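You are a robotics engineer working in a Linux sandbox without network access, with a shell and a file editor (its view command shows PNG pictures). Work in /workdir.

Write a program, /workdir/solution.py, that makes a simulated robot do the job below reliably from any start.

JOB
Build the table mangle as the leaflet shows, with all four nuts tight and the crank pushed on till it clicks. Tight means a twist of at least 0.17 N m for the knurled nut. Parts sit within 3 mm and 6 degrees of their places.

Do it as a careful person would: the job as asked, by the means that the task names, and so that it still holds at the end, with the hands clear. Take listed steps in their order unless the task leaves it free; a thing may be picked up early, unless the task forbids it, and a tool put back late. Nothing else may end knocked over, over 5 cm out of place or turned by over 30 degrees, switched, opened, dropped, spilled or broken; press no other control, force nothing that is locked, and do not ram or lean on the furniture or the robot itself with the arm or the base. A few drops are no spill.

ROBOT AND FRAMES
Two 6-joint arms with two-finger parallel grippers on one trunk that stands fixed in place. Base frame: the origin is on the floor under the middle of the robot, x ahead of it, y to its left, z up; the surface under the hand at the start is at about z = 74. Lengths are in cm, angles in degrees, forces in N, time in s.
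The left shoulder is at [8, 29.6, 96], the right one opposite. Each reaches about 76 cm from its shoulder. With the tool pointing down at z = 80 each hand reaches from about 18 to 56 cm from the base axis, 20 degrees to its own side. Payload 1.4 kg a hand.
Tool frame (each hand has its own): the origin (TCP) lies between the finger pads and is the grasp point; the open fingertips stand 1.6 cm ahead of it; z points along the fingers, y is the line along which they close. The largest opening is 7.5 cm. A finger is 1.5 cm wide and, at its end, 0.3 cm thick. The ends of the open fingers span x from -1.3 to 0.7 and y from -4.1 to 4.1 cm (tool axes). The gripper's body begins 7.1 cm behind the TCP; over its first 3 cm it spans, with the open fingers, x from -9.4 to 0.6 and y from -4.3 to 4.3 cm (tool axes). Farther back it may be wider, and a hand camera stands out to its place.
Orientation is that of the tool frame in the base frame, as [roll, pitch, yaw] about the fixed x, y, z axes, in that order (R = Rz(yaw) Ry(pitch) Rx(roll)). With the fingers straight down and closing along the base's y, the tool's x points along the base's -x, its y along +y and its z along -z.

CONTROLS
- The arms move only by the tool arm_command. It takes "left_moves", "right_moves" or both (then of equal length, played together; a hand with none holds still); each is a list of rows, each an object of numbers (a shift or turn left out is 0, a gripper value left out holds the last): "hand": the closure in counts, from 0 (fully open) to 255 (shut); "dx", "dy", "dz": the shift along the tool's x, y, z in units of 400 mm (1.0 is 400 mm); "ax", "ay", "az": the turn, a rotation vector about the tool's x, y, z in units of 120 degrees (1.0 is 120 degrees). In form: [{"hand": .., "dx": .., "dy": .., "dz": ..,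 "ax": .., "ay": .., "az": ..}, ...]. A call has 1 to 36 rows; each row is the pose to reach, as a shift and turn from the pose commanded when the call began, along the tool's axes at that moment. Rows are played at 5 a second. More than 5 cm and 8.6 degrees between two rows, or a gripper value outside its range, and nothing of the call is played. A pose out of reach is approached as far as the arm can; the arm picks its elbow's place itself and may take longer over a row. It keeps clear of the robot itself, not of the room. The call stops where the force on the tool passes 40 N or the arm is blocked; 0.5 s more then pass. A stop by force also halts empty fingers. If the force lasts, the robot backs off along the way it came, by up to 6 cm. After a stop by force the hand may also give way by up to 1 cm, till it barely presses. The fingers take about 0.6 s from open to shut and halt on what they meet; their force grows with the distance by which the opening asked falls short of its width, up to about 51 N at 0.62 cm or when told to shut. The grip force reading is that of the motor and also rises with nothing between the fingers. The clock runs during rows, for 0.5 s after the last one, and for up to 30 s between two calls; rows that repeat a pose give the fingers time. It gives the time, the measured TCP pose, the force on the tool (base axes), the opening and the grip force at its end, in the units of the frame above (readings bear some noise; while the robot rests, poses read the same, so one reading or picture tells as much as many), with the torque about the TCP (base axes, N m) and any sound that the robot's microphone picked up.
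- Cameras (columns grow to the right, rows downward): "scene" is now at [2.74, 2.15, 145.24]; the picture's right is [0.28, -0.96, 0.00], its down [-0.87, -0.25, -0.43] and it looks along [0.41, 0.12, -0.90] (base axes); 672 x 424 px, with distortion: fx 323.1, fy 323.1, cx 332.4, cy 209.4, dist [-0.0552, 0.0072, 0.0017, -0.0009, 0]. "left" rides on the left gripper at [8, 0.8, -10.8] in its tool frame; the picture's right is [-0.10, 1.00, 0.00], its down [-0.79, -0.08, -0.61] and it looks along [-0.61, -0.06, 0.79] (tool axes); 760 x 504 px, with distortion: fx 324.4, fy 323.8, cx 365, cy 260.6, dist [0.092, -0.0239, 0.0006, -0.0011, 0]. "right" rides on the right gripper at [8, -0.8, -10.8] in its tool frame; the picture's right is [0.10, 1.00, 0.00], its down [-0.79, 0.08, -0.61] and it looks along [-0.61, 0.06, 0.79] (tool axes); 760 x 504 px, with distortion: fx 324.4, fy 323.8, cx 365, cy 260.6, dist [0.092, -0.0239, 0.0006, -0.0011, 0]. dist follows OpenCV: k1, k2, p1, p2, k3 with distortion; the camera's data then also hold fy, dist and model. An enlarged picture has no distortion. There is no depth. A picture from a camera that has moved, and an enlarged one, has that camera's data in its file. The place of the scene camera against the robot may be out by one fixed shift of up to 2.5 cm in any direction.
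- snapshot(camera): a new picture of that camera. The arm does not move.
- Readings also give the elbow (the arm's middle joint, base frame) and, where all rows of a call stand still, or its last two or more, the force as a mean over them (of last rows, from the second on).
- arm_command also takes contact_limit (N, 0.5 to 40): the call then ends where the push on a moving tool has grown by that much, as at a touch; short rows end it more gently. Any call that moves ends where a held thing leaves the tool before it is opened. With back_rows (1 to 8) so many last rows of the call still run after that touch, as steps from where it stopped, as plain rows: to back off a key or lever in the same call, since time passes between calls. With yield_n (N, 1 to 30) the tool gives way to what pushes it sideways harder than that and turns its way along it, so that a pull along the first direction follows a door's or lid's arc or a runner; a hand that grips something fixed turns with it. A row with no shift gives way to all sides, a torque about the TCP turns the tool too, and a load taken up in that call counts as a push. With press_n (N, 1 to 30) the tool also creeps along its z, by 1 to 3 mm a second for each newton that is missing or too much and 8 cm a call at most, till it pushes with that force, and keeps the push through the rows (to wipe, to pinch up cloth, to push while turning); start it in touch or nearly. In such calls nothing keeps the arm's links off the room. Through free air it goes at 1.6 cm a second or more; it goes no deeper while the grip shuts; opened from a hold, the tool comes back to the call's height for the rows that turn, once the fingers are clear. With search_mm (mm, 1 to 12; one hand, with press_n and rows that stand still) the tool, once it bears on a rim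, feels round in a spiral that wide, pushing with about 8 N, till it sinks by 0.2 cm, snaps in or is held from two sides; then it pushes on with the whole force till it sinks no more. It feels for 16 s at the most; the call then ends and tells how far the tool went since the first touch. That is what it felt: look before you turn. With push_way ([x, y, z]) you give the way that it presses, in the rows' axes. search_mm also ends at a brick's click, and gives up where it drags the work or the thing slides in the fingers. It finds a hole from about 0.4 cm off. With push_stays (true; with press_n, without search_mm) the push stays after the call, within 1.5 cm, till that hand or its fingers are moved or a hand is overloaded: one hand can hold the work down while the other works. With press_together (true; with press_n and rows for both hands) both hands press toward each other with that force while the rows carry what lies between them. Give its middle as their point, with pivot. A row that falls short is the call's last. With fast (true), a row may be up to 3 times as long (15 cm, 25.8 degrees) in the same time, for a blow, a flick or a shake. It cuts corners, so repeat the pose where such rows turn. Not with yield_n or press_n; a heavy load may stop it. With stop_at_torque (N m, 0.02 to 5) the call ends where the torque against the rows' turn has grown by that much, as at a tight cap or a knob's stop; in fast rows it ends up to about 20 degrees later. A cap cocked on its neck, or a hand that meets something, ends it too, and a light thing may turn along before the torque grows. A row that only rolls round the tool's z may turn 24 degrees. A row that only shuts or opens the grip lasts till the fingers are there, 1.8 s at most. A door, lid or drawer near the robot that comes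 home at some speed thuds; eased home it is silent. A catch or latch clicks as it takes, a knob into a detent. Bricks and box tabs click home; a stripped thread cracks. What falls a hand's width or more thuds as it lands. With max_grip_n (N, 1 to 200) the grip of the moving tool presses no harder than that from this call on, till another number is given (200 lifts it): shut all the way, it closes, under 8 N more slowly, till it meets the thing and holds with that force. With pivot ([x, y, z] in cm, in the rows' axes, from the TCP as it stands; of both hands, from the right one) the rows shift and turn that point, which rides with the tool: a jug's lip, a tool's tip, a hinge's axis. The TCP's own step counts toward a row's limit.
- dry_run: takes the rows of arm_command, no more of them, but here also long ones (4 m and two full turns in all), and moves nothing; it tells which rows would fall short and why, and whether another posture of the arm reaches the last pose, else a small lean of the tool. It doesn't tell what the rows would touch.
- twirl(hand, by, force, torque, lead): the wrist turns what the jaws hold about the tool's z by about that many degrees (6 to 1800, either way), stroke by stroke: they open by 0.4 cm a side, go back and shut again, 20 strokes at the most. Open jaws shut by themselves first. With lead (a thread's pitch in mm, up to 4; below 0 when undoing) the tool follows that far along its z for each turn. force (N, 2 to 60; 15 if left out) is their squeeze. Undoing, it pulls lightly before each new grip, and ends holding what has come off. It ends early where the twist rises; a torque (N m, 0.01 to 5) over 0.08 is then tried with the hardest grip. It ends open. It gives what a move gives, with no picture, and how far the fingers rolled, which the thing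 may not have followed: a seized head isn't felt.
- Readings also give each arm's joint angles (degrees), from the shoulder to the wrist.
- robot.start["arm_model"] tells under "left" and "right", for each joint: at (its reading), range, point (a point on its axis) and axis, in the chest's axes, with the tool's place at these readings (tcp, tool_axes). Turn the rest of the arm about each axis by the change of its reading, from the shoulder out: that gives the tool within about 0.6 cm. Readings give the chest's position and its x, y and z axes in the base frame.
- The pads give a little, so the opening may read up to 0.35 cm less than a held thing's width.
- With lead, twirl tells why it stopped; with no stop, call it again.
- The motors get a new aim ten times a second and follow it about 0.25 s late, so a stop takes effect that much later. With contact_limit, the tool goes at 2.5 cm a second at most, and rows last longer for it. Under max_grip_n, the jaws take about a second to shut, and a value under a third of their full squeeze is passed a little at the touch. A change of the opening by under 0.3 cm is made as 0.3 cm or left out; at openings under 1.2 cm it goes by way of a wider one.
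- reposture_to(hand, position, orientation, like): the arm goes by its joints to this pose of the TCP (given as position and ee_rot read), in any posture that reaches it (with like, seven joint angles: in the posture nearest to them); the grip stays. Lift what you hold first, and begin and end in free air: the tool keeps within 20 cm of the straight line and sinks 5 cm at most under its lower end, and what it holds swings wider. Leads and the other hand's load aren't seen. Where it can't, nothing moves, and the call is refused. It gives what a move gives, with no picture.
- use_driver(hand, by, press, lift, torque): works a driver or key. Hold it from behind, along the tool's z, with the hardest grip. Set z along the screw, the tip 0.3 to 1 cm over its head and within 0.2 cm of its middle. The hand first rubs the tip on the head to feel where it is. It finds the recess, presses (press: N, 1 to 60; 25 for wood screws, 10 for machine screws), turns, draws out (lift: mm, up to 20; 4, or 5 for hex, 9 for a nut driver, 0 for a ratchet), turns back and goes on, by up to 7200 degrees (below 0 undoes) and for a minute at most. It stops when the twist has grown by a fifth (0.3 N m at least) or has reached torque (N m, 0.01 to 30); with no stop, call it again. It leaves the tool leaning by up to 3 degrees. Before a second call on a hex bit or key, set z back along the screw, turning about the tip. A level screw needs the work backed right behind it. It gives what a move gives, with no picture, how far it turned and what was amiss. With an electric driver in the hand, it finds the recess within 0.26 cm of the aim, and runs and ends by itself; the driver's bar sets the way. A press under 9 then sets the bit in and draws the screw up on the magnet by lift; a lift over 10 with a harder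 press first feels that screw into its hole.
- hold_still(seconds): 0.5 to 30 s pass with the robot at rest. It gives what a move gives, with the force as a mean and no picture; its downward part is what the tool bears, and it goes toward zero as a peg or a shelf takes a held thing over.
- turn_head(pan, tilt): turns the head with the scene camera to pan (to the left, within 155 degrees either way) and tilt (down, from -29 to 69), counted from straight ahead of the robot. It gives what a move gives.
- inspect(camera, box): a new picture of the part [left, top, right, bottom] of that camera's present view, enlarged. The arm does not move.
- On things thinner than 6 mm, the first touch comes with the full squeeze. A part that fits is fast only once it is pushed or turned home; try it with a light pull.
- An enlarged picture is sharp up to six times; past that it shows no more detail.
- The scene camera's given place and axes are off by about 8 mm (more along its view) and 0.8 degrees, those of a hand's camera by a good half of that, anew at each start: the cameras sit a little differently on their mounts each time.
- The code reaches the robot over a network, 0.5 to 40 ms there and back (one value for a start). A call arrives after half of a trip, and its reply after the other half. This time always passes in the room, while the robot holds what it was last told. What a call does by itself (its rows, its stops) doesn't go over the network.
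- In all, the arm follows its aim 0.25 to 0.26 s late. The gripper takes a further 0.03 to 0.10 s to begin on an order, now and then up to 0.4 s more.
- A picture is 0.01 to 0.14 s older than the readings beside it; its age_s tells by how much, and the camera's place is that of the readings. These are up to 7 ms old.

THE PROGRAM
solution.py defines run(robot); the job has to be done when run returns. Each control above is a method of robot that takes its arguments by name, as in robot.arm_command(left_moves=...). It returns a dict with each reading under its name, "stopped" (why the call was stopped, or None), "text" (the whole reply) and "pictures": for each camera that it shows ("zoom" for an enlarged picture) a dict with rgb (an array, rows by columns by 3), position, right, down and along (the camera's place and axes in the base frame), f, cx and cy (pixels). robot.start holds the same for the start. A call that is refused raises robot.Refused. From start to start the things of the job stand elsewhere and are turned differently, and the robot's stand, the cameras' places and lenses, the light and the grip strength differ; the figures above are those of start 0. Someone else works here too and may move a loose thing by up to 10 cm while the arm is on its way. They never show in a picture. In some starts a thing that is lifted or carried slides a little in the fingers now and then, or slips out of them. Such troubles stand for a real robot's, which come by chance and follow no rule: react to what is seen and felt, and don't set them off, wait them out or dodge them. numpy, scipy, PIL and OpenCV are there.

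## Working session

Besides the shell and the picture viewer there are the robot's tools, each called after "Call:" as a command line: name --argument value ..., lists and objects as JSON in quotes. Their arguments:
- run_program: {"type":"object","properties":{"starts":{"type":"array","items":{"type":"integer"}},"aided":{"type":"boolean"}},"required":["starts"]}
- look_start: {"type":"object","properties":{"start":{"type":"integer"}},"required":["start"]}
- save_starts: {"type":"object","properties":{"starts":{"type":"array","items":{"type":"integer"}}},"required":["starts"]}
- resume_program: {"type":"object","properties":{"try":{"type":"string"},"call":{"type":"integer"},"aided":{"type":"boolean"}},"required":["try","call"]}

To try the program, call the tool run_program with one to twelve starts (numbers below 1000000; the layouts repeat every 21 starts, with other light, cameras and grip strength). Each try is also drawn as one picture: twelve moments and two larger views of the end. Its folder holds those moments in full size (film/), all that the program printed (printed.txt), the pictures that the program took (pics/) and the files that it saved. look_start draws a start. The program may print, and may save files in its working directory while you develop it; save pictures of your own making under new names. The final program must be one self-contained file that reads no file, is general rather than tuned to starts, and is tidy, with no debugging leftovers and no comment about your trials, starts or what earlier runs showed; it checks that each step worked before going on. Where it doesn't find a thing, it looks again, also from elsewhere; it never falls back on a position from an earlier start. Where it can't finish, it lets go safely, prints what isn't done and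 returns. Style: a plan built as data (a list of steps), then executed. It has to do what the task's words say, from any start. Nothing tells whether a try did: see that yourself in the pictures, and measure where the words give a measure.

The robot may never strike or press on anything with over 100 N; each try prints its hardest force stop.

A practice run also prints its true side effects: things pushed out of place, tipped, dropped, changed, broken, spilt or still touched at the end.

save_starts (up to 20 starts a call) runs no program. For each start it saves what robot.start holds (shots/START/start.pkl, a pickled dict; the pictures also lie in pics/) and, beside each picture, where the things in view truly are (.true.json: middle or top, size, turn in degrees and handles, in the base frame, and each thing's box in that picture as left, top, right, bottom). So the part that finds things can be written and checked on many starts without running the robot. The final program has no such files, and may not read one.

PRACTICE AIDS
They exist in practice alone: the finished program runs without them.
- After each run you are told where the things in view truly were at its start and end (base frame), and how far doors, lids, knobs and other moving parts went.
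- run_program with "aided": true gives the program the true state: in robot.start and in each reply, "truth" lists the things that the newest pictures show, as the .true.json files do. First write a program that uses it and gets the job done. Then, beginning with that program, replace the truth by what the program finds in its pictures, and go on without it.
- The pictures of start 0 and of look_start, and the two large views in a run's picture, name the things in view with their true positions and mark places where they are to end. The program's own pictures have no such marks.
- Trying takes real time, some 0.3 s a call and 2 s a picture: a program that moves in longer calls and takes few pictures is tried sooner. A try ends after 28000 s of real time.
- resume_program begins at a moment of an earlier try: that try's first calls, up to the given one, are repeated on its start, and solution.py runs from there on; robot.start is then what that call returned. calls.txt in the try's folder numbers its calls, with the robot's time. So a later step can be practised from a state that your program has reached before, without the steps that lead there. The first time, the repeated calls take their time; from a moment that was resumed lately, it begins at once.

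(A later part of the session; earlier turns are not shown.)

View /workdir/runs/059_start107/film.png

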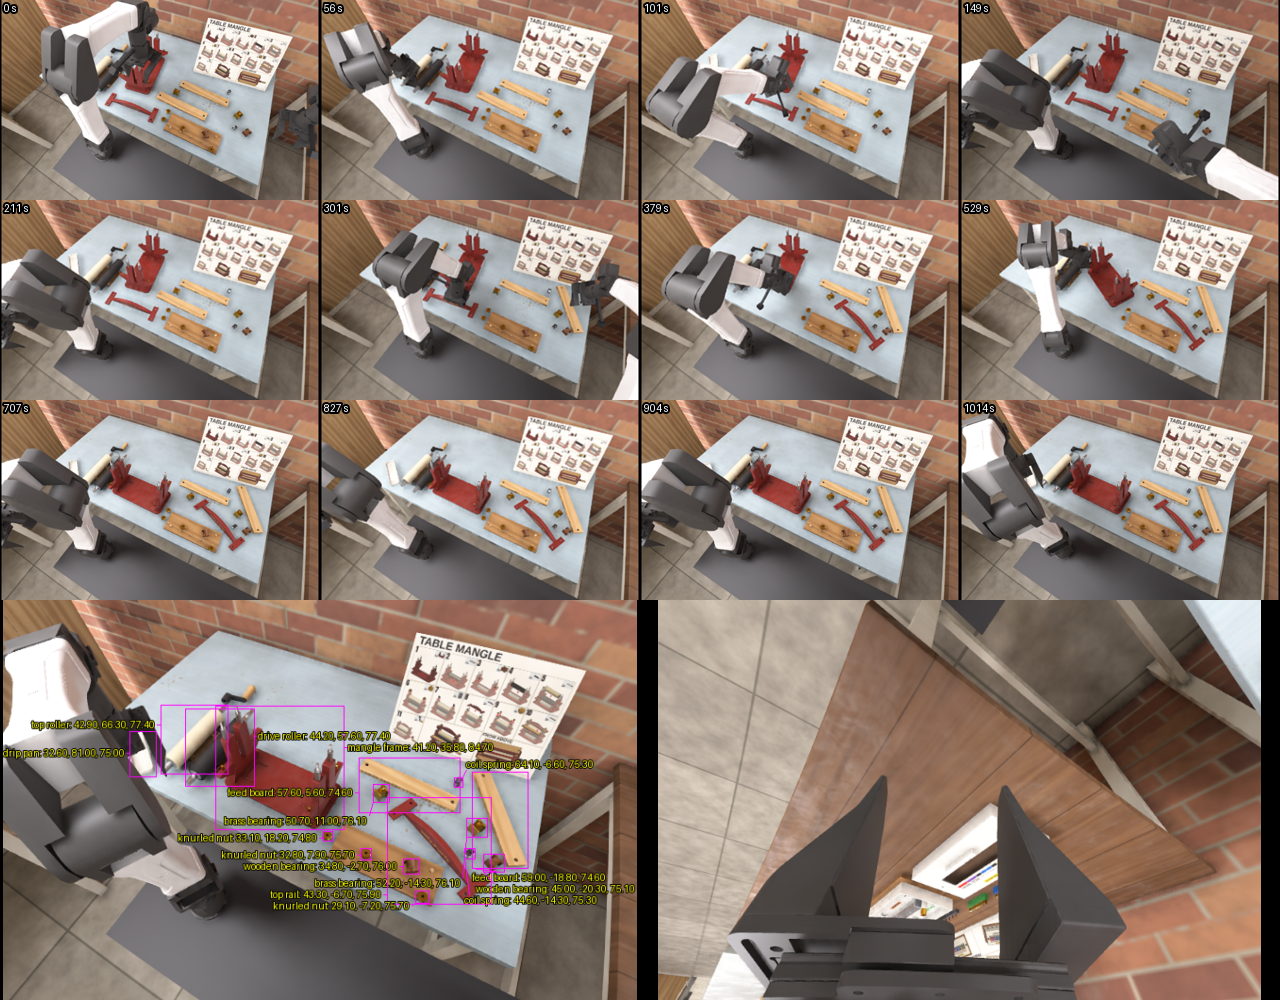

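```bash
cd /workdir/dev; grep -n "no longer where" *.py | grep -v old; wc -l geo.py kin.py parts.py space.py arm.py see.py find.py look.py shop.py move.py job.py; cat look.py
```

```text
p1.py:70:            raise Trouble(f'the {kind.name} is no longer where it was')''','''            thing.T = before
p1.py:80:        raise Trouble(f'the {thing.kind.name} is no longer where it was')
shop.py:166:        raise Trouble(f'the {thing.kind.name} is no longer where it was')
   519 geo.py
   106 kin.py
   192 parts.py
   114 space.py
   410 arm.py
   336 see.py
   177 find.py
   254 look.py
   361 shop.py
   460 move.py
   609 job.py
  3538 total
from find import *

# ---------------------------------------------------------------- looking round

SCENE_TILES = [[x, y, x + 240, y + 151] for y in (0, 136, 273) for x in (0, 216, 432)]
LANDMARKS = (FRAME, BOARD, RAIL, PEG_BOARD, TOP_ROLLER, DRIVE_ROLLER)
LARGE = (RAIL, DRIVE_ROLLER, TOP_ROLLER, BOARD, PEG_BOARD, PAN, CRANK)
UNKNOWN_TABLE = Shape([box(16, 100, -70, 110, TABLE, TABLE + STUD_TOP + 1)])


def rectangle_round(*points):
    return cv2.boxPoints(cv2.minAreaRect(np.vstack(points).astype(np.float32))).astype(float)


class Lookout(Stock):
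    """The robot's cameras and the arms that carry them."""

    def __init__(self, robot):
        super().__init__()
        self.robot, self.rng = robot, np.random.default_rng(1)
        self.left, self.right = self.arms = Arm(robot, 'left'), Arm(robot, 'right')
        self.left.other, self.right.other = self.right, self.left
        self.scene = self.scene_tint = self.last_place = None
        self.scene_fix, self.frame_in_scene, self.sightings = np.eye(4), np.eye(4), []

    def relief(self, *without, trunk=True, coming=()):
        if not self.things:
            return Relief([(UNKNOWN_TABLE, np.eye(4))])
        out = list(without) + [arm.held for arm in self.arms]
        return Relief([(t.shape, t.T) for t in self.things if t not in out] + list(coming), trunk)

    def carry(self, T):
        super().carry(T)
        self.scene_fix = T @ self.scene_fix
        self.sightings = [(arm, q, T @ seen, root) for arm, q, seen, root in self.sightings]

    def park(self, arm, swing=115):
        swing *= SIDES[arm.side]
        T = tool(swing, 8, 0, foot(arm.side) + apply(turn_z(swing), (21, 0, 5)))
        if gap(arm.T, T)[0] > 3:
            arm.travel(T, self.relief())

    def go(self, arm, T, opening=None, relief=None):
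        """Takes an arm to a pose, with the other one out of its way."""
        other = arm.other
        if np.linalg.norm(other.balls()[:, None] - np.linspace(foot(arm.side), T[:3, 3], 6), axis=2).min() < 28:
            self.park(other, 45)
        arm.travel(T, relief or self.relief(), opening)

    def scene_view(self, points=None, spare=2., shade=3.):
        """The whole scene in a sharp picture, or the part of it that shows some points.

        What lies less than shade from the arms counts as hidden."""
        if points is None:
            self.scene = self.robot.snapshot(camera='scene')['pictures']['scene']
            view = stitch(self.scene, [self.robot.inspect(camera='scene', box=b)['pictures']['zoom'] for b in SCENE_TILES])
        else:
            area = picture_box(self.scene, apply(inv(self.scene_fix @ View(self.scene).T), points), spare)
            view = View(self.robot.inspect(camera='scene', box=area)['pictures']['zoom'])
        view.T, view.cover = self.scene_fix @ view.T, [(ROBOT_BODY, np.eye(4), 0.5)] + self.left.bulk(shade) + self.right.bulk(shade)
        return view

    def scan(self, view, point, tint, *without, detail=22.):
        """Makes a view of the table near a point ready for a search for unknown things."""
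        steps = np.arange(-1, 1, 0.02) * 0.6 * view.size[0] / view.f * np.linalg.norm(view.T[:3, 3] - point)
        region = np.array([(point[0] + a, point[1] + b, TABLE) for a in steps for b in steps])
        scan = Scan(view.shrunk(detail * np.linalg.norm(view.T[:3, 3] - point) / view.f), region, tint)
        self.screen(scan, *without)
        return scan

    def map_table(self):
        """Finds the table and the large things on it with the scene camera."""
        for arm in self.arms:
            self.park(arm)
        ahead = heading(self.robot.start['pictures']['scene']['along'])
        for pan in (ahead, 20., 45., -5.):
            self.robot.turn_head(pan=float(pan), tilt=58.)
            view = self.scene_view(shade=1.5)
            cover, view.cover, self.things = view.cover, [], []
            scan = Scan(view, TABLE_MIDDLE)
            self.outline, self.scene_tint = scan.table(), scan.white[1:]
            for kind in (FRAME, LEAFLET, BOARD, PEG_BOARD, RAIL):
                self.find_large(scan, kind, 1.5)
            if self.of_kind(FRAME):
                break
        else:
            self.things = []
            raise Trouble('the frame is not to be seen')
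        for _ in range(2):
            T = true_level(view, self.things) @ inv(view.T)
            self.carry(T)
            view.T = T @ view.T
        self.things, scan = [], Scan(view, TABLE_MIDDLE)
        for kind in (FRAME, LEAFLET):
            self.find_large(scan, kind)
        scan.hide_all(cover[1:])
        self.outline = rectangle_round(scan.table())
        scan.keep_to(self.outline)
        for kind in LARGE:
            self.find_large(scan, kind)
        self.outline = rectangle_round(self.outline, *(apply(t.T, t.shape.corners)[:, :2] for t in self.of_kind(RAIL, PEG_BOARD)))
        trace('map', *[t.kind.name for t in self.things], view=view, items=[(t.shape, t.T) for t in self.things])  #DEV
        if not self.of_kind(FRAME):
            self.things = []
            raise Trouble('the frame is not to be seen')

    def take_in(self, scan, enlarge, farthest):
        """Adds the missing things that a scan shows, and notes the bare table in it."""
        for kind in self.missing(LARGE):
            self.find_large(scan, kind, 0.3)
        self.find_small(scan, enlarge)
        low, high = scan.view.project(self.grid), scan.view.project(self.grid + (0, 0, 2))
        self.seen |= (scan.view.inside(low, 8) & scan.view.inside(high, 8) & ~lookup(scan.hidden, low) &
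                      (np.linalg.norm(self.grid - scan.eye, axis=-1) < farthest))
        trace('missing', *[k.name for k in self.missing()], view=scan.view, items=[(t.shape, t.T) for t in self.things])  #DEV

    def survey(self):
        """Checks the map against the scene camera and looks for what is missing."""
        for arm in self.arms:
            self.park(arm)
        view = self.scene_view()
        scan = Scan(view, TABLE_MIDDLE, self.scene_tint)
        self.screen(scan)
        scan.keep_to(self.outline)
        self.take_in(scan, lambda point: self.scan(self.scene_view(point[None]), point, self.scene_tint), 150)
        for kind in self.missing(LARGE) if self.last_place is not None else []:
            thing = self.find_fallen(Scan(view, TABLE_MIDDLE, self.scene_tint), kind, self.last_place)
            if thing:
                self.things.append(thing)
                ray = unit(thing.centre - scan.eye)
                starts = [shift(*ray * length) @ thing.T @ turn_y(a) for length in np.arange(-2, 4.1, 0.5) for a in (-6, -3, 0, 3, 6)]
                thing.T = best_fit([view, self.look_at(thing).look()], thing.shape, starts, stiffness(1., 5.), 0.4, self.cover(thing), 6, 0.1)[1]
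                trace('fallen at', thing.centre)  #DEV

    def refind_frame(self):
        """Looks for the frame afresh with the scene camera."""
        for arm in self.arms:
            self.park(arm)
        scan = Scan(self.scene_view(), TABLE_MIDDLE, self.scene_tint)
        spots = table_grid(0.7, self.frame.T[:2, 3] - 13, self.frame.T[:2, 3] + 13).reshape(-1, 3)
        found = scan.best(FRAME, spots, 0.5, 8)
        if found and found[0].score > 0.25:
            self.set_frame(on_table(level(FRAME.nearest(found[0].T, self.frame.T))))

    def take_stock(self, kinds):
        """Looks for the missing things of some kinds."""
        for search in (self.survey, lambda: self.sweep(kinds, self.last_place)):
            if self.missing(kinds):
                search()

    def viewpoints(self, arm, points, near, far, margin=3., n=4000):
        """Reachable tool poses from which the camera sees most of some points, with their joint angles."""
        u, middle = self.rng.uniform, points.mean(0)
        outward = heading(middle - foot(arm.side))
        R = (spin(2, np.radians(outward + u(-115, 115, n))) @ spin(1, np.radians(u(-42, 25, n))) @
             spin(0, np.radians(u(-25, 25, n))) @ TOOL_DOWN[:3, :3])
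        aim = apply(arm.mount, unit(np.c_[u(-0.3, 0.3, n), u(-0.3, 0.5, n), np.ones(n)]) * u(near, far, (n, 1)))
        T = np.tile(np.eye(4), (n, 1, 1))
        T[:, :3, :3], T[:, :3, 3] = R, middle - (R @ aim[..., None])[..., 0]
        q, room = arm.joints(T)
        T, q = T[room > 5], q[room > 5]
        ok = arm.free(q, self.relief(), FULL_OPENING, margin, shy=False)
        T, q = T[ok][:300], q[ok][:300]
        camera = View(arm.camera, arm.mount)
        uv = camera.pixels(apply(inv(T @ arm.mount), points))
        seen = camera.inside(uv, 15) & (lookup(camera.mask(hand(FULL_OPENING)[0], np.eye(4)), uv) == 0)
        eyes = np.repeat((T @ arm.mount)[:, :3, 3], len(points), 0)
        for shape, U in [(ROBOT_BODY, np.eye(4))] + [(t.shape, t.T) for t in self.things if not t.kind.small]:
            if shape.distance(apply(inv(U), points)).mean() > 0.3:
                X = apply(inv(U), np.tile(points, (len(T), 1)))
                seen &= ~shape.blocks(X, apply(inv(U), eyes), 0.2).reshape(seen.shape)
        share = seen.mean(1)
        ok = (share > 0.85 * share.max(initial=0)) & (share > 0.2)
        return T[ok], q[ok]

    def visit(self, points, near, far, arms=None):
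        """Brings a hand's camera to where it looks down on some points. Returns the arm, or None."""
        middle = points.mean(0)
        for arm in arms or sorted(self.arms, key=lambda a: np.linalg.norm(middle - foot(a.side)) - 8 * (a is self.left)):
            for stretch in (1, 1.6):
                T, q = self.viewpoints(arm, points, near, far * stretch) if arm.held is None else ([], [])
                if len(T):
                    rays = (T @ arm.mount)[:, :3, 3] - middle
                    cost = (np.abs(unit(rays)[:, 2] - 0.82) * 200 + np.linalg.norm(rays, axis=1) * 2 +
                            np.abs(q - arm.q)[:, 3:].max(1) / 4)
                    self.go(arm, T[np.argmin(cost)], FULL_OPENING)
                    return arm
        return None

    def look_at(self, thing):
        """Brings a hand's camera to where it has a good view of a thing. Returns the arm."""
        return self.visit(apply(thing.T, thing.kind.skin[::1 + len(thing.kind.skin) // 20]), 16, 26) or self.left

    def sweep(self, kinds, near=None, looks=10):
        """Looks with the hands' cameras at the unseen parts of the table till some kinds are all found."""
        reach = np.min([np.linalg.norm((self.grid - foot(side))[..., :2], axis=-1) for side in SIDES], 0)
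        open_ = (inset(self.outline, self.grid) > -3) & (reach < 70) & (self.relief().under(self.grid, 0.6) < TABLE + 1.3 + 3 * self.dropped)
        for _ in range(looks):
            wanted = self.missing(kinds)
            unseen = open_ & ~self.seen
            if not wanted or not unseen.any():
                break
            likely = [near] if near is not None else [t.centre for t in self.things if t.kind.small == wanted[0].small]
            distance = np.linalg.norm(self.grid[:, :, None, :2] - np.array(likely + [foot('left')])[:, :2], axis=-1)
            weight = unseen * (0.02 + np.exp(-distance[..., :max(1, len(likely))].min(-1) / (8 if wanted[0].small else 25)))
            weight = cv2.GaussianBlur(weight, (0, 0), 3 if wanted[0].small else 6) * unseen
            middle = self.grid.reshape(-1, 3)[np.argmax(weight)]
            patch = unseen & (np.linalg.norm(self.grid - middle, axis=-1) < 10)
            points = self.grid[patch][::max(1, patch.sum() // 25)] + (0, 0, 1)
            open_ &= np.linalg.norm(self.grid - middle, axis=-1) > 5
            arm = self.visit(points, 22, 30)
            if arm:
                view = arm.look(points, 5 if wanted[0].small else 14)
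                self.take_in(self.scan(view, middle, arm.tint, detail=13),
                             lambda point: self.scan(arm.look(point[None], 3.5), point, arm.tint), 50)

    def sight(self, arm, thing, spread):
        """Finds a landmark although the camera may point some degrees wrong, and learns the arm's errors from it."""
        view = arm.look(apply(thing.T, thing.shape.corners), 1 + spread / 2)
        eye = shift(*view.T[:3, 3])
        grid = np.arange(-spread, spread + 0.1, 1.5)
        starts = [eye @ pose(rot(view.T[:3, :3] @ np.radians([a, b, 0]))) @ inv(eye) @ thing.T for a in grid for b in grid]
        score, T, information = best_fit([view], thing.shape, starts, stiffness(2, 3), 0.45, self.cover(thing))
        trace('sight', arm.side, thing.kind.name, score, gap(T, thing.T), view=view, items=[(thing.shape, T)])  #DEV
        if score < 0.42:
            return False
        A = adjoint(inv(view.tool) @ T)
        doubt = A @ (np.linalg.inv(information) + np.linalg.inv(stiffness(0.12, 0.25))) @ A.T
        root = np.linalg.cholesky(np.linalg.inv(doubt + np.linalg.inv(stiffness(0.08, 0.2)))).T
        self.sightings.append((arm, view.q, thing.T @ inv(T) @ view.tool, root))
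        if arm.tint is None:
            arm.tint = Scan(view, table_grid(0.5).reshape(-1, 3)).white[1:]
        self.carry(fit_errors(self.arms, self.sightings))
        return True

    def calibrate(self, arm, count):
        """Looks at landmarks from poses spread over the arm's reach."""
        marks = [t for t in self.of_kind(*LANDMARKS) if np.linalg.norm((t.centre - foot(arm.side))[:2]) < 62 or t is self.frame]
        for _ in range(count + 4):
            known = [s[1] for s in self.sightings if s[0] is arm]
            if len(known) >= count:
                break
            options = []
            for thing in [self.frame] if len(known) < 2 else self.rng.permutation(marks)[:3]:
                skin = apply(thing.T, thing.kind.skin[::len(thing.kind.skin) // 20])
                T, q = self.viewpoints(arm, skin, 20, 34 if known and thing is not self.frame else 55, 3. if known else 7.)
                apart = np.linalg.norm((q[:, None] - np.array(known + [arm.q])) * (2, 1, 1, 1, 1.5, 0.7), axis=2).min(1)
                options += [(a - np.abs(p - arm.q).max() / 5, U, thing) for a, U, p in zip(apart, T, q)]
            if options:
                _, T, thing = max(options, key=lambda o: o[0])
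                self.go(arm, T, FULL_OPENING)
                self.sight(arm, thing, 3 if len(known) > 1 else 9)
        if sum(s[0] is arm for s in self.sightings) < count / 2:
            raise Trouble(f'the {arm.side} camera does not find the things that the scene camera shows')
```

```bash
cd /workdir/dev; cat move.py
```

```text
from shop import *
from functools import lru_cache, reduce

# ---------------------------------------------------------------- moving things over the table

GYRATION, FRAME_FRICTION, RUN_UP, DETOUR, PRESS_DEPTH, PRESS_FORCE = 13., 21., 6., 45, 0.45, 6.
FINGERTIP = np.array([0.25, 0, 1.47])
STRIDES = 2 * np.exp(1j * np.radians(np.arange(0, 360, 15)))
LANE, BERTH = Shape([box(-16.5, 16.5, -10.5, 10.5, 0, 8)]), Shape([box(-9, 9, -6.2, 6.2, 0, 8)])
FOOTPRINT = np.vstack([line_of(a, b, 1.6)[1:] for loop in [rounded(14.95, 7.43, 2)[::3]] for a, b in zip(loop, np.roll(loop, 1, 0))] +
                      [[(x, y) for x in (-13.3, -11.7, 11.7, 13.3) for y in (-9.4, 9.4)]]) @ (1, 1j)
HOLDS = np.array([x + 1j * y for x in (CHEEK, -CHEEK) for y in (2.4, -2.4, BOARD_PEG, -BOARD_PEG)])
HOLD_OF_GRIP = np.abs((FRAME.grips[:, :2, 3] @ (1, 1j))[:, None] - HOLDS).argmin(1)
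BIT_OF_GRIP = [np.sum(HOLD_OF_GRIP[:g] == hold) for g, hold in enumerate(HOLD_OF_GRIP)]
BACK_OF_HAND = np.array([[-7.5, 0, -9.5], [7.5, 0, -11.8], [-4.4, 0, -14], [-4.4, 0, -21]])
SHUT_IN_COST = 3.5
CROSS = [(0, 0), (1, 0), (-1, 0), (0, 1), (0, -1)]
PLAYS = {RAIL: (0.06, 0.06, 0.04), BOARD: (0.06, 0.06, 0.04), DRIVE_ROLLER: (0.4, 0.06, 0.06), TOP_ROLLER: (0.4, 0.06, 0.06)}
MOVABLE = {RAIL: 1.5, PAN: 2.5, BOARD: 3., CRANK: 4., WOOD: 1., BRASS: 1., SPRING: 1., NUT: 1.}


def dragged(middle, facing, hold, step):
    """The frame after a short drag by one of its points. Places and directions on the table are complex numbers."""
    lever = facing * hold
    turn = np.exp(1j * (step * lever.conj()).imag / (GYRATION ** 2 + np.abs(lever) ** 2))
    return middle + step + lever * (1 - turn), facing * turn


def drag_force(lever, step):
    """The force that makes the frame follow such a drag, as a share of its friction."""
    spin_rate = (step * lever.conj()).imag / (GYRATION ** 2 + np.abs(lever) ** 2)
    slide = step - 1j * spin_rate * lever
    return slide / np.hypot(np.abs(slide), GYRATION * spin_rate)


def plane_points(spots):
    return np.stack([spots.real, spots.imag], -1)


def frame_pose(middle, facing):
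    return on_table([middle.real, middle.imag, np.angle(facing, deg=True)])


def discomfort(middle, facing):
    """How badly a place of the frame suits the work of the left arm on it."""
    out = middle - foot('left')[:2] @ (1, 1j)
    studs = np.abs(out[..., None] + facing[..., None] * HOLDS[[0, 1, 4, 5]])
    skew = np.abs((facing * out.conj()).real) / np.abs(out)
    stretch = ((np.maximum(0, studs - 40) / 6) ** 2 + (np.maximum(0, 26 - studs) / 3) ** 2).sum(-1)
    # Square to the arm and far out, the wrist does not bend enough to hold the rail over its studs.
    squareness = np.maximum(0, 0.26 * (np.abs(out) - 29) - 26 * skew)
    return stretch + squareness + (np.maximum(0, np.abs(out) - 37) / 3) ** 2 + (skew / 0.45) ** 2


def suits_crank(middle, facing):
    """Whether the crank's end of the frame points where an arm can work on it, clear of the trunk."""
    angle = np.angle(facing / (middle - foot('left')[:2] @ (1, 1j)), deg=True)
    return (np.abs(angle + 86) < 39) & (facing.real < 0.35) & ((middle + 31 * facing).real > 23) | (np.abs(angle - 125) < 18)


@lru_cache(None)
def frame_grip_table(side):
    """For each hold, distance and heading of the frame, the grips that an arm can take, as bits."""
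    distance, angle = np.meshgrid(np.arange(90.), np.radians(np.arange(0, 360, 5)), indexing='ij')
    F = np.tile(np.eye(4), distance.shape + (1, 1))
    F[..., :3, :3], F[..., 0, 3], F[..., 1:3, 3] = spin(2, angle), foot(side)[0] + distance, (foot(side)[1], TABLE)
    table = np.zeros((len(HOLDS),) + distance.shape, np.int64)
    for g, hold in enumerate(HOLD_OF_GRIP):
        table[hold] |= (solve_joints(side, F @ FRAME.grips[g])[1] > 9) << BIT_OF_GRIP[g]
    return table


def frame_grips_at(middle, facing, hold):
    """The grips, as bits, that the arms can take on a hold of the frame."""
    bits = 0
    for side in SIDES:
        out = middle - foot(side)[:2] @ (1, 1j)
        angle = np.round(np.angle(facing / out, deg=True) / 5).astype(int) % 72
        bits = bits << 30 | frame_grip_table(side)[hold, np.minimum(89, np.round(np.abs(out)).astype(int)), angle]
    return bits


def roomy_grips(relief, middle, facing):
    """The grips, as bits, with which a hand keeps clear of a relief. The second axis of the places counts the holds."""
    bits = np.zeros(middle.shape, np.int64)
    for hold, bit, points in zip(HOLD_OF_GRIP, BIT_OF_GRIP, apply(FRAME.grips, BACK_OF_HAND)):
        spots = middle[:, hold, :, None] + facing[:, hold, :, None] * (points[:, :2] @ (1, 1j))
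        bits[:, hold] |= (relief.under(plane_points(spots), 3.) < TABLE + points[:, 2] - 2.5).all(-1) << bit
    return bits << 30 | bits


def fingertip_poses(points, directions, rng):
    """Tool poses with the shut fingertips at some points and along some directions, rolled at random."""
    z = unit(directions)
    x = unit(np.cross(z, rng.normal(size=z.shape)))
    T = np.tile(np.eye(4), (len(z), 1, 1))
    T[:, :3, :3] = np.stack([x, np.cross(z, x), z], -1)
    T[:, :3, 3] = points - T[:, :3, :3] @ FINGERTIP
    return T


class Drag:
    """A straight pull on a hold of the frame, with the places that the frame passes."""

    def __init__(self, middle, facing, hold, way, count):
        self.hold, self.way, self.step, self.places = hold, way, STRIDES[way], [(middle, facing)]
        for _ in range(count):
            self.places.append(dragged(*self.places[-1], HOLDS[hold], self.step))
        self.poses = np.array([frame_pose(*place) for place in self.places])


class Mover(Shop):
    """Drags the frame, and whatever else is out of reach, to where the hands can work."""

    friction = FRAME_FRICTION

    def side_view(self, *things):
        """Pictures (one or none) of the frame and some things from the scene camera, its pose fitted to the frame."""
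        frame = self.frame
        view = self.scene_view(np.vstack([apply(t.T, t.shape.corners) for t in (frame, *things)]), 1.5, 0.)
        score, known = 0., self.frame_in_scene
        if np.less(gap(known, frame.T), (1.5, 3)).all():
            score, T, _ = best_fit([view], frame.shape, [known], stiffness(0.5, 0.6), 0.1, self.cover(frame), fine=0.05)
        if score < 0.45:
            starts = [on_table(level(frame.T)) @ shift(a, b) for a in (-0.7, 0, 0.7) for b in (-0.7, 0, 0.7)]
            score, T, _ = best_fit([view], frame.shape, starts, stiffness(0.8, 1.), 0.3, self.cover(frame), 3, 0.05)
        trace('side', score, untwist(inv(frame.T) @ T) * UNITS)  #DEV
        if score < 0.3:
            return []
        self.frame_in_scene, view.T = T, frame.T @ inv(T) @ view.T
        return [view]

    def see_frame(self, views, spread, side=(), arm=None, without=None):
        """Brings the frame's pose up to date as a hand's camera sees it. Returns how well the pictures bear it out.

        The large parts on the frame count as well, and so do the arm's fingers and their load, which a side view shows."""
        frame, bundle, centre = self.frame, Bundle(), shift(*self.frame.shape.centre)
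        hold = stiffness((spread, spread, 0.1 + spread / 3), (0.2 + spread, 0.2 + spread, 0.2 + 2 * spread), centre)
        anchor = shift(*frame.centre[:2], TABLE) @ turn_z(level(frame.T)[2]) if spread > 0.2 else frame.T
        body = bundle.add(0, anchor, hold, frame.shape, self.cover(frame))
        bundle.places[body] = frame.T
        for thing in self.things:
            if thing.place is not None and thing.kind in PLAYS and thing is not without:
                bundle.add(body, thing.place, stiffness(PLAYS[thing.kind], 0.25), thing.shape, self.cover(thing))
        for view in views:
            bundle.carry(view, 0)
        for view in side:
            bundle.carry(view, bundle.add(body, np.eye(4), stiffness(0.15, 0.3, centre)))
        if arm:
            things = [(t.shape, t.T, 0.05) for t in self.things if t in self.assembly or t is arm.held]
            fingers_body = bundle.add(0, views[0].tool, stiffness(0.08, 0.3), hand(arm.opening)[0], things, side)
            if arm.held:
                slide = 0.06 if arm.held.kind is SPRING else 0.25
                held = bundle.add(fingers_body, between_pads(arm.in_hand, arm.grip), self.hold_of(arm, slide, 20 * slide), arm.held.shape, self.cover(arm.held))
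                bundle.places[held] = arm.in_hand
        bundle.watch(160)
        first, sights, fits = bundle.places, bundle.sights, []
        for reach in (spread, 3 * spread):
            bundle.sights = sights
            for start in [anchor @ shift(a * reach, b * reach) for a, b in CROSS] if reach > 0.2 else [frame.T]:
                bundle.arrange(first[:body] + [start] + first[body + 1:])
                bundle.fit(np.geomspace(max(0.2, 1.5 * reach), 0.12, 3))
                fits.append((bundle.merit(0.04), bundle.places))
            bundle.arrange(max(fits, key=lambda f: f[0])[1])
            bundle.watch(500)
            bundle.fit((0.1, 0.07))
            T, of_frame = bundle.pose(body), [body in (k, tie[0]) for k, tie in enumerate(bundle.ties)]
            score = bundle.share(0.04, [s for s in bundle.sights if of_frame[s[0]] == (s[2] in views)])
            if score > 0.45:
                break
        trace('frame', score, untwist(inv(frame.T) @ T) * UNITS, 'merits', np.array([f[0] for f in fits]), view=views[0], items=[(s[1], bundle.pose(s[0])) for s in bundle.sights if s[2] is views[0]])  #DEV
        for view in side: trace('sided', view=view, items=[(s[1], bundle.pose(s[0])) for s in bundle.sights if s[2] is view])  #DEV
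        if score > 0.25:
            self.set_frame(T)
            if arm and arm.held:
                arm.held.T = bundle.pose(held)
                arm.in_hand = inv(views[0].tool) @ arm.held.T
        return score

    def chart(self, things, margin):
        """For each cell of the table, as bits, which of some things lie within a margin; the last bit is for all else."""
        cells = np.stack(np.meshgrid(*map(np.arange, CELLS), indexing='ij'), -1) * CELL + CORNER
        fixed = [(t.shape, t.T) for t in self.things if t not in things + self.assembly]
        chart = ((Relief(fixed).under(cells, margin) > TABLE + 0.1) | (inset(self.outline, cells) < margin - 1)) << len(things)
        for bit, thing in enumerate(things):
            heights = np.zeros(CELLS, np.float32)
            stamp(heights, thing.shape, thing.T)
            chart |= (cv2.dilate(heights, disc(margin / CELL)) > 0) << bit
        return chart

    def frame_ways(self, banned, fixed, thrift):
        """The best series of drags for the frame, and the things that lie in its way.

        Some first drags are banned, some things are fixed, and a gain of less than thrift is not worth a drag."""
        things = [t for t in self.of_kind(*MOVABLE) if t not in fixed + self.assembly]
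        prices, hard, soft = [MOVABLE[t.kind] for t in things], self.chart(things, 0.3), self.chart(things, 1.4)
        rollers = [t for t in self.of_kind(*ROLLERS) if t.place is None]
        berths = Relief([(BERTH, on_table(level(t.T))) for t in rollers]).heights > TABLE + 1
        tall = Relief([(t.shape, t.T) for t in self.of_kind(LEAFLET)])

        def met(chart, middle, facing):
            return reduce(np.bitwise_or, (chart[cell_of(plane_points(middle + facing * point))] for point in FOOTPRINT))

        def price(bits):
            return sum(p * (bits >> bit & 1) for bit, p in enumerate(prices))

        def drawback(middle, facing):
            if not rollers:
                return discomfort(middle, facing) + 20 * ~suits_crank(middle, facing)
            return discomfort(middle, facing) + 6 * met(berths, middle, facing) + 5 * ~(suits_crank(middle, facing) | suits_crank(middle, -facing))

        middle, facing = (self.frame.T[:2, [3, 0]].T @ (1, 1j))[:, None]
        hold = np.arange(len(HOLDS))[:, None]
        best, close = (drawback(middle, facing)[0] - thrift, [], 0), met(soft, middle, facing) & ~(1 << len(things))
        costs, struck, ways = np.zeros(1), np.zeros(1, int), [[]]
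        for depth in range(6):
            m, f, cost, bits = (a[:, None, None] + np.zeros((len(HOLDS), len(STRIDES)), a.dtype) for a in (middle, facing, costs, struck))
            grips, layers = frame_grips_at(m, f, hold) & roomy_grips(tall, m, f), []
            cost += np.where(np.abs(HOLDS.imag) > 5, 0.5, 0.6 if rollers else np.inf)[:, None]
            for k in banned * (depth == 0):
                cost[0][k] = np.inf
            for _ in range(11):
                m, f = dragged(m, f, HOLDS[hold], STRIDES)
                grips = grips & frame_grips_at(m, f, hold) & roomy_grips(tall, m, f)
                effort = 0.15 * np.maximum(0, -(STRIDES / (f * HOLDS[hold].real)).real * CHEEK / 2)
                effort += np.maximum(0, np.abs(drag_force(f * HOLDS[hold], STRIDES)) - 0.8) * (0.3 if rollers else 1.5)
                live = np.nonzero((grips > 0) & np.isfinite(cost))
                touched, near = met(hard, m[live], f[live]), met(soft, m[live], f[live])
                bits, cost, before = bits.copy(), np.full(cost.shape, np.inf), cost[live]
                bits[live] |= touched | near & ~close
                cost[live] = np.where(touched >> len(things), np.inf, before + 0.04 + effort[live] + 0.6 * (near >> len(things)) + 0.2 * (near & close > 0))
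                layers.append((m, f, cost, bits))
            m, f, cost, bits = map(np.array, zip(*layers))
            live = np.nonzero(np.isfinite(cost))
            m, f, cost, bits = m[live], f[live], cost[live], bits[live]
            total = cost + price(bits) + drawback(m, f)
            cells = np.c_[m.real / 3, m.imag / 3, np.angle(f) * 6].round()[np.argsort(total)]
            chosen = np.argsort(total)[np.sort(np.unique(cells, axis=0, return_index=True)[1])[:300]]
            if not len(chosen):
                break
            ways = [ways[b] + [(middle[b], facing[b], h, d, n + 1)] for n, b, h, d in np.transpose(live)[chosen]]
            middle, facing, costs, struck = m[chosen], f[chosen], cost[chosen], bits[chosen]
            best = min(best, (total[chosen[0]], ways[0], struck[0]), key=lambda b: b[0])
        trace('ways', best[0], len(best[1]))  #DEV
        return [Drag(*drag) for drag in best[1]], [t for bit, t in enumerate(things) if best[2] >> bit & 1]

    def grip_for(self, drag):
        """The arm and the number of the grip that suit a drag best, or None."""
        options, around, loaded, whole = [], self.relief(*self.assembly), self.relief(self.frame), self.relief()
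        for arm in self.arms:
            for g in np.nonzero(HOLD_OF_GRIP == drag.hold)[0]:
                tools, opening = drag.poses @ FRAME.grips[g], FRAME.widths[g] + FRAME.spare
                q, room = arm.joints(np.concatenate([tools[[0, -1]] @ shift(z=-RUN_UP), tools]))
                if room.min() > 3 and not arm.shuns(tools[0]) and arm.free(q[0], whole, opening, shy=False):
                    if arm.free(q, around, opening, 0.4, shy=False).all() and arm.free(q[2], loaded, opening, shy=False):
                        options.append((FRAME.costs[g] + 0.3 * max(0, 15 - room.min()), arm, g))
        return min(options, key=lambda o: o[0])[1:] if options else None

    def drag_frame(self, drag, arm, g):
        """Grips the frame and pulls it along. Returns whether it has followed."""
        frame, grip, width = self.frame, FRAME.grips[g], FRAME.widths[g]
        arm.shunned.append(frame.T @ grip)
        self.go(arm, frame.T @ grip @ shift(z=-RUN_UP), width + FRAME.spare)
        self.follow_frame(arm, 0.8)
        arm.reach(frame.T @ grip @ shift(z=-3))
        self.follow_frame(arm, 0.2)
        arrived = arm.feel(frame.T @ grip)
        if arrived:
            arm.close()
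        trace('frame grip', arm.side, g, arm['width'], untwist(inv(frame.T @ grip) @ arm.T) * UNITS, np.array(arm['wrist_force']))  #DEV
        if arrived and abs(arm['width'] + 0.1 - width) < 0.5:
            arm.shunned.pop()
            start, held, lift = frame.T @ inv(drag.poses[0]), inv(frame.T) @ arm.T, 3.
            for middle, facing in drag.places + drag.places[-1:]:
                T, force = start @ frame_pose(middle, facing), self.friction * drag_force(facing * HOLDS[drag.hold], drag.step)
                stopped = arm.push(T @ held, np.array([force.real, force.imag, lift]))
                lift = np.clip(lift + 0.4 * (arm['wrist_force'][2] + 2), 0, 10)
                trace('drag', force.real, force.imag, np.array(arm['wrist_force']), np.array(arm['torque']), arm['width'], (arm.T - T @ held)[:3, 3], rvec(arm.T @ inv(T @ held)) * 57.3, *frame_truth(self, T))  #DEV
                lag = ((T @ held - arm.T)[:2, 3] @ (1, 1j) / drag.step).real * abs(drag.step)
                self.friction = np.clip(self.friction + 1.5 * lag, 14, 33)
                if stopped or gap(arm.T, T @ held)[0] > 3 or arm['width'] < width - 0.7:
                    break
            for _ in range(2):
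                arm.push(arm.T, 0 * UP)
            self.set_frame(on_table(level(arm.T @ inv(held))))
        else:
            arm.commanded = arm.measured
        arm.open(width + FRAME.spare)
        arm.withdraw(arm.aim @ shift(z=-RUN_UP))
        arm.settle()
        self.follow_frame(arm, 1.5)
        trace('dragged', level(frame.T) - level(drag.poses[-1]), *frame_truth(self, frame.T))  #DEV
        return gap(frame.T @ grip, drag.poses[-1] @ grip)[0] < 0.6 * gap(*drag.poses[[0, -1]] @ grip)[0]

    def follow_frame(self, arm, spread):
        if self.see_frame([arm.look()], spread) < 0.3:
            raise Astray('the frame is not where it was')
        self.set_frame(on_table(level(self.frame.T)) if spread > 1 else self.frame.T)

    def detours(self, thing):
        """For the shifts of a thing on a grid of centimetres, the length of the way on to where it lies free and handy."""
        slides = table_grid(1., (-DETOUR, -DETOUR), (DETOUR + 1, DETOUR + 1)) - (0, 0, TABLE)
        moved = slides[:, :, None] + apply(thing.T, thing.kind.skin[::1 + len(thing.kind.skin) // 100])
        passable, roomy = ((self.relief(thing, trunk=trunk).under(moved, margin) < moved[..., 2] + 0.3).all(-1)
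                           for trunk, margin in ((False, 0.4), (True, 2.5)))
        distance = np.min([np.linalg.norm((slides + thing.centre - foot(side))[..., :2], axis=-1) for side in SIDES], 0)
        lengths = np.where(roomy & (inset(self.outline, moved).min(-1) > 2), 6 * np.maximum(0, np.abs(distance - 37) - 5), 300.)
        for _ in range(2 * DETOUR):
            lengths = np.where(passable, np.minimum(lengths, cv2.erode(lengths, disc(1)) + 1), 300.)
        return lengths

    def nudge_ways(self, thing):
        """Free straight slides of a thing, those first after which it is best to be gripped."""
        around, points, ways = self.relief(thing), apply(thing.T, thing.kind.skin), []
        detours, others = self.detours(thing), self.relief(thing, trunk=False)
        for direction in section(circle(1, n=24), 2, 0):
            for length in range(1, 15):
                moved = points + length * direction
                if (others.under(moved, min(0.7, 0.1 * length)) > moved[:, 2] + 0.3).any() or inset(self.outline, moved).min() < min(0, length - 6):
                    break
                if length in (4, 8, 14):
                    cost = self.taking_cost(thing, shift(*length * direction) @ thing.T, around)
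                    detour = detours[tuple(np.round(DETOUR + length * direction[:2]).astype(int))]
                    ways.append((cost + min(detour, 20) / 4 if np.isfinite(cost) else 14 + detour / 4, length * direction))
        return [way for _, way in sorted(ways, key=lambda w: w[0])]

    def hook_for(self, thing, slide, n=40000):
        """The cost, the arm and the tool's pose with which the shut fingertips best slide a thing some way.

        They get behind it, or else they press on it."""
        u, options, direction = self.rng.uniform, [], unit(slide)
        alone, around = Relief([(thing.shape, thing.T)], False), self.relief(thing)
        across, rim, ends = np.cross(UP, direction), apply(thing.T, thing.kind.skin), hand(0)[1][hand(0)[1][:, 2] > -3]

        def overlap(points):
            return (alone.under(points, 0.1) - points[..., 2]).clip(0)

        tips = rim[self.rng.integers(len(rim), size=n)] - direction * u(0, 4.5, (n, 1))
        tips[:, 2] = around.under(tips, 0.6) + u(0.35, 1.4, n)
        for arm in self.arms:
            lean = np.radians(u(0, 68, n))
            swing = np.radians(heading(thing.centre - foot(arm.side))) + u(-1, 1, n) * np.interp(lean, (0.4, 0.9), (np.pi, 0.4))
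            T = fingertip_poses(tips, np.c_[np.sin(lean) * np.cos(swing), np.sin(lean) * np.sin(swing), -np.cos(lean)], self.rng)
            T = T[arm.joints(T)[1] > 2][:3000]
            depth = overlap(apply(T, ends)).max(1, initial=0)
            T[:, 2, 3] += (depth - PRESS_DEPTH).clip(0)
            q, room = arm.joints(np.array([raised(T, 0.3 + PRESS_DEPTH), raised(T, 3), *(shift(*slide * share) @ T for share in (0, 0.5, 1.2))]))
            ok = np.nonzero(room.min(0) > 1.8)[0]
            ok = ok[arm.free(q[0, ok], self.relief(), 0, 0.1, shy=False)]
            ok = ok[arm.free(q[2:, ok], around, 0, 0.1, shy=False).all(0)]
            T, pressing, points = T[ok], depth[ok] > 0, apply(T[ok], ends)
            stray = np.where(pressing, 0.35, 0.6)[:, None, None]
            bites = np.array([overlap(points + (5 * stray - 1) * direction + side * stray * across) for side in (-1, 1)])
            offset = np.abs(((points - rim.mean(0)) @ across * bites).sum((0, 2))) / (bites.sum((0, 2)) + 1e-9)
            cost = (5 * offset / thing.shape.radius + 0.5 / (bites.max(2).min(0) + 1e-9) + 2 * (1 + T[:, 2, 2]) + pressing +
                    0.1 * np.maximum(0, 10 - room[:, ok].min(0)) + 2 * arm.shuns(T))
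            options += [(c, arm, U, p) for c, U, p in zip(cost, T, pressing) if c < 9]
        return min(options, key=lambda o: o[0], default=(np.inf, None, None, False))

    def nudge(self, thing):
        """Slides a thing that cannot be gripped to a better place with the shut fingertips."""
        options = []
        for rank, slide in enumerate(self.nudge_ways(thing)):
            cost, arm, T, pressing = self.hook_for(thing, slide)
            options += [(cost + 0.2 * rank, arm, T, pressing, slide)] if arm else []
            if len(options) == 5:
                break
        if not options:
            return self.make_room(thing)
        _, arm, T, pressing, slide = min(options, key=lambda o: o[0])
        trace('nudge', thing.kind.name, arm.side, slide, T[:3, 3] - thing.centre, T[:3, 2], pressing)  #DEV
        hook = inv(thing.T) @ T
        arm.shunned.append(T)
        self.go(arm, raised(T, 3), 0.)
        self.confirm(arm, thing)
        T = pose(T, apply(thing.T, hook[:3, 3]))
        T = next(U for U in (shift(*unit(slide) * k) @ T for k in np.arange(0, 3, 0.1)) if arm.joints(raised(U, 2))[1] > 1)
        arm.sag = np.zeros(6)
        arm.reach(raised(T, 1.5))
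        if arm.feel(T) and not pressing:
            arm.feel(shift(*slide * 1.15) @ raised(T, 0.1 - min(0.7, apply(T, FINGERTIP)[2] - self.ground(T[:3, 3])[2] - 0.35)), limit=25.)
        elif pressing:
            any(arm.push(shift(*slide * share) @ T, -PRESS_FORCE * UP) for share in np.linspace(0, 1.15, 4))
        trace('nudged', (arm.T - T)[:3, 3], np.array(arm['wrist_force']))  #DEV
        thing.T, arm.commanded = shift(*(arm.T - T)[:2, 3] * 0.85) @ thing.T, arm.measured
        arm.withdraw(raised(arm.T, 5))
        self.lose(thing, arm)

    def make_room(self, thing):
        """Sets aside a loose thing that keeps the hands from another. If there is none, the other is looked for afresh."""
        gaps = {t: t.shape.distance(apply(inv(t.T) @ thing.T, thing.kind.skin)).min()
                for t in self.of_kind(*MOVABLE) if t is not thing and t.place is None}
        for other in sorted(gaps, key=gaps.get):
            if gaps[other] < 2.5 or gaps[other] < 15 and np.isfinite(self.taking_cost(thing, thing.T, self.relief(thing, other))):
                if np.isfinite(self.taking_cost(other, other.T, self.relief(other))):
                    return self.clear_away(other, [(BERTH, on_table(level(thing.T)) @ turn) for turn in (STRAIGHT, ACROSS)])
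        if thing.kind.small or not self.in_frame(thing):
            self.ghosts.append(thing)
            self.lose(thing)
        raise NoGrip(f'the {thing.kind.name} is out of reach')

    def taking_cost(self, thing, T, relief):
        """What the best grip on a thing would cost if it lay at some pose."""
        station = Station(thing.kind, T, self.arms, relief, spare=self.spare_for(thing))
        for k in range(len(self.arms)):
            station.check(k)
        return station.taking().min()

    def fetch(self, things, goals):
        """Like bring, but a thing that no hand can take is nudged."""
        for thing in self.of_kind(*MOVABLE):
            thing.T = raised(thing.T, max(0, TABLE - apply(thing.T, thing.shape.corners)[:, 2].min()))
        try:
            return self.bring(things, goals)
        except NoGrip:
            stuck = [t for t in things if t in self.things and not np.isfinite(self.taking_cost(t, t.T, self.relief(t)))]
            if stuck:
                self.nudge(stuck[self.rng.integers(len(stuck))])
            raise

    def shut_in(self, things, coming):
        """Those of some things that will be much harder to take once some shapes stand on the table."""
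        later = {t: self.taking_cost(t, t.T, self.relief(t, *self.assembly, coming=coming)) for t in things}
        return [t for t in things if later[t] > SHUT_IN_COST and later[t] > self.taking_cost(t, t.T, self.relief(t)) + SHUT_IN_COST]

    def clear_away(self, thing, keep_off, coming=()):
        """Sets a thing down somewhere off some shapes, where it can be taken again when others have come."""
        relief = self.relief(thing, coming=coming)
        stops = [Station(thing.kind, T, self.arms, relief, cost=c) for c, T in self.free_poses(thing, keep_off)]
        if not stops:
            raise NoGrip(f'there is no room to set the {thing.kind.name} aside')
        arm, _, T = self.fetch([thing], stops)
        self.put(arm, T)

    def place_frame(self):
        """Clears the way and drags the frame till it stands where the arms can work on it."""
        banned, fixed, count, thrift = [], [], np.inf, 0.3
        for _ in range(40):
            if len(self.things) < count:
                self.take_stock(PARTS)
            count = len(self.things)
            drags, things = self.frame_ways(banned, fixed, thrift)
            trace('way', [(int(d.hold), int(np.angle(d.step, deg=True)), 2 * len(d.poses) - 2) for d in drags], [t.kind.name for t in things])  #DEV
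            if not drags:
                return
            drag, choice, goal = drags[0], self.grip_for(drags[0]), drags[-1].poses[-1]
            mangle = [(FRAME.shape, goal), (RAIL.shape, raised(goal, SPACER_TOP))]
            things = things or self.shut_in([t for t in self.of_kind(*MOVABLE) if t not in fixed + self.assembly], mangle)
            trace('shut in', [t.kind.name for t in things])  #DEV
            if things:
                thing = min(things, key=lambda t: t.shape.radius)
                try:
                    self.clear_away(thing, [(LANE, T) for drag in drags for T in drag.poses[::-2]], mangle)
                except NoGrip:
                    fixed.append(thing)
            elif choice and self.drag_frame(drag, *choice):
                banned, thrift = [], thrift + 0.15
            else:
                thrift += 0.5 * bool(choice)
                banned.append((drag.hold, drag.way if sum(hold == drag.hold for hold, _ in banned) < 2 else slice(None)))
```

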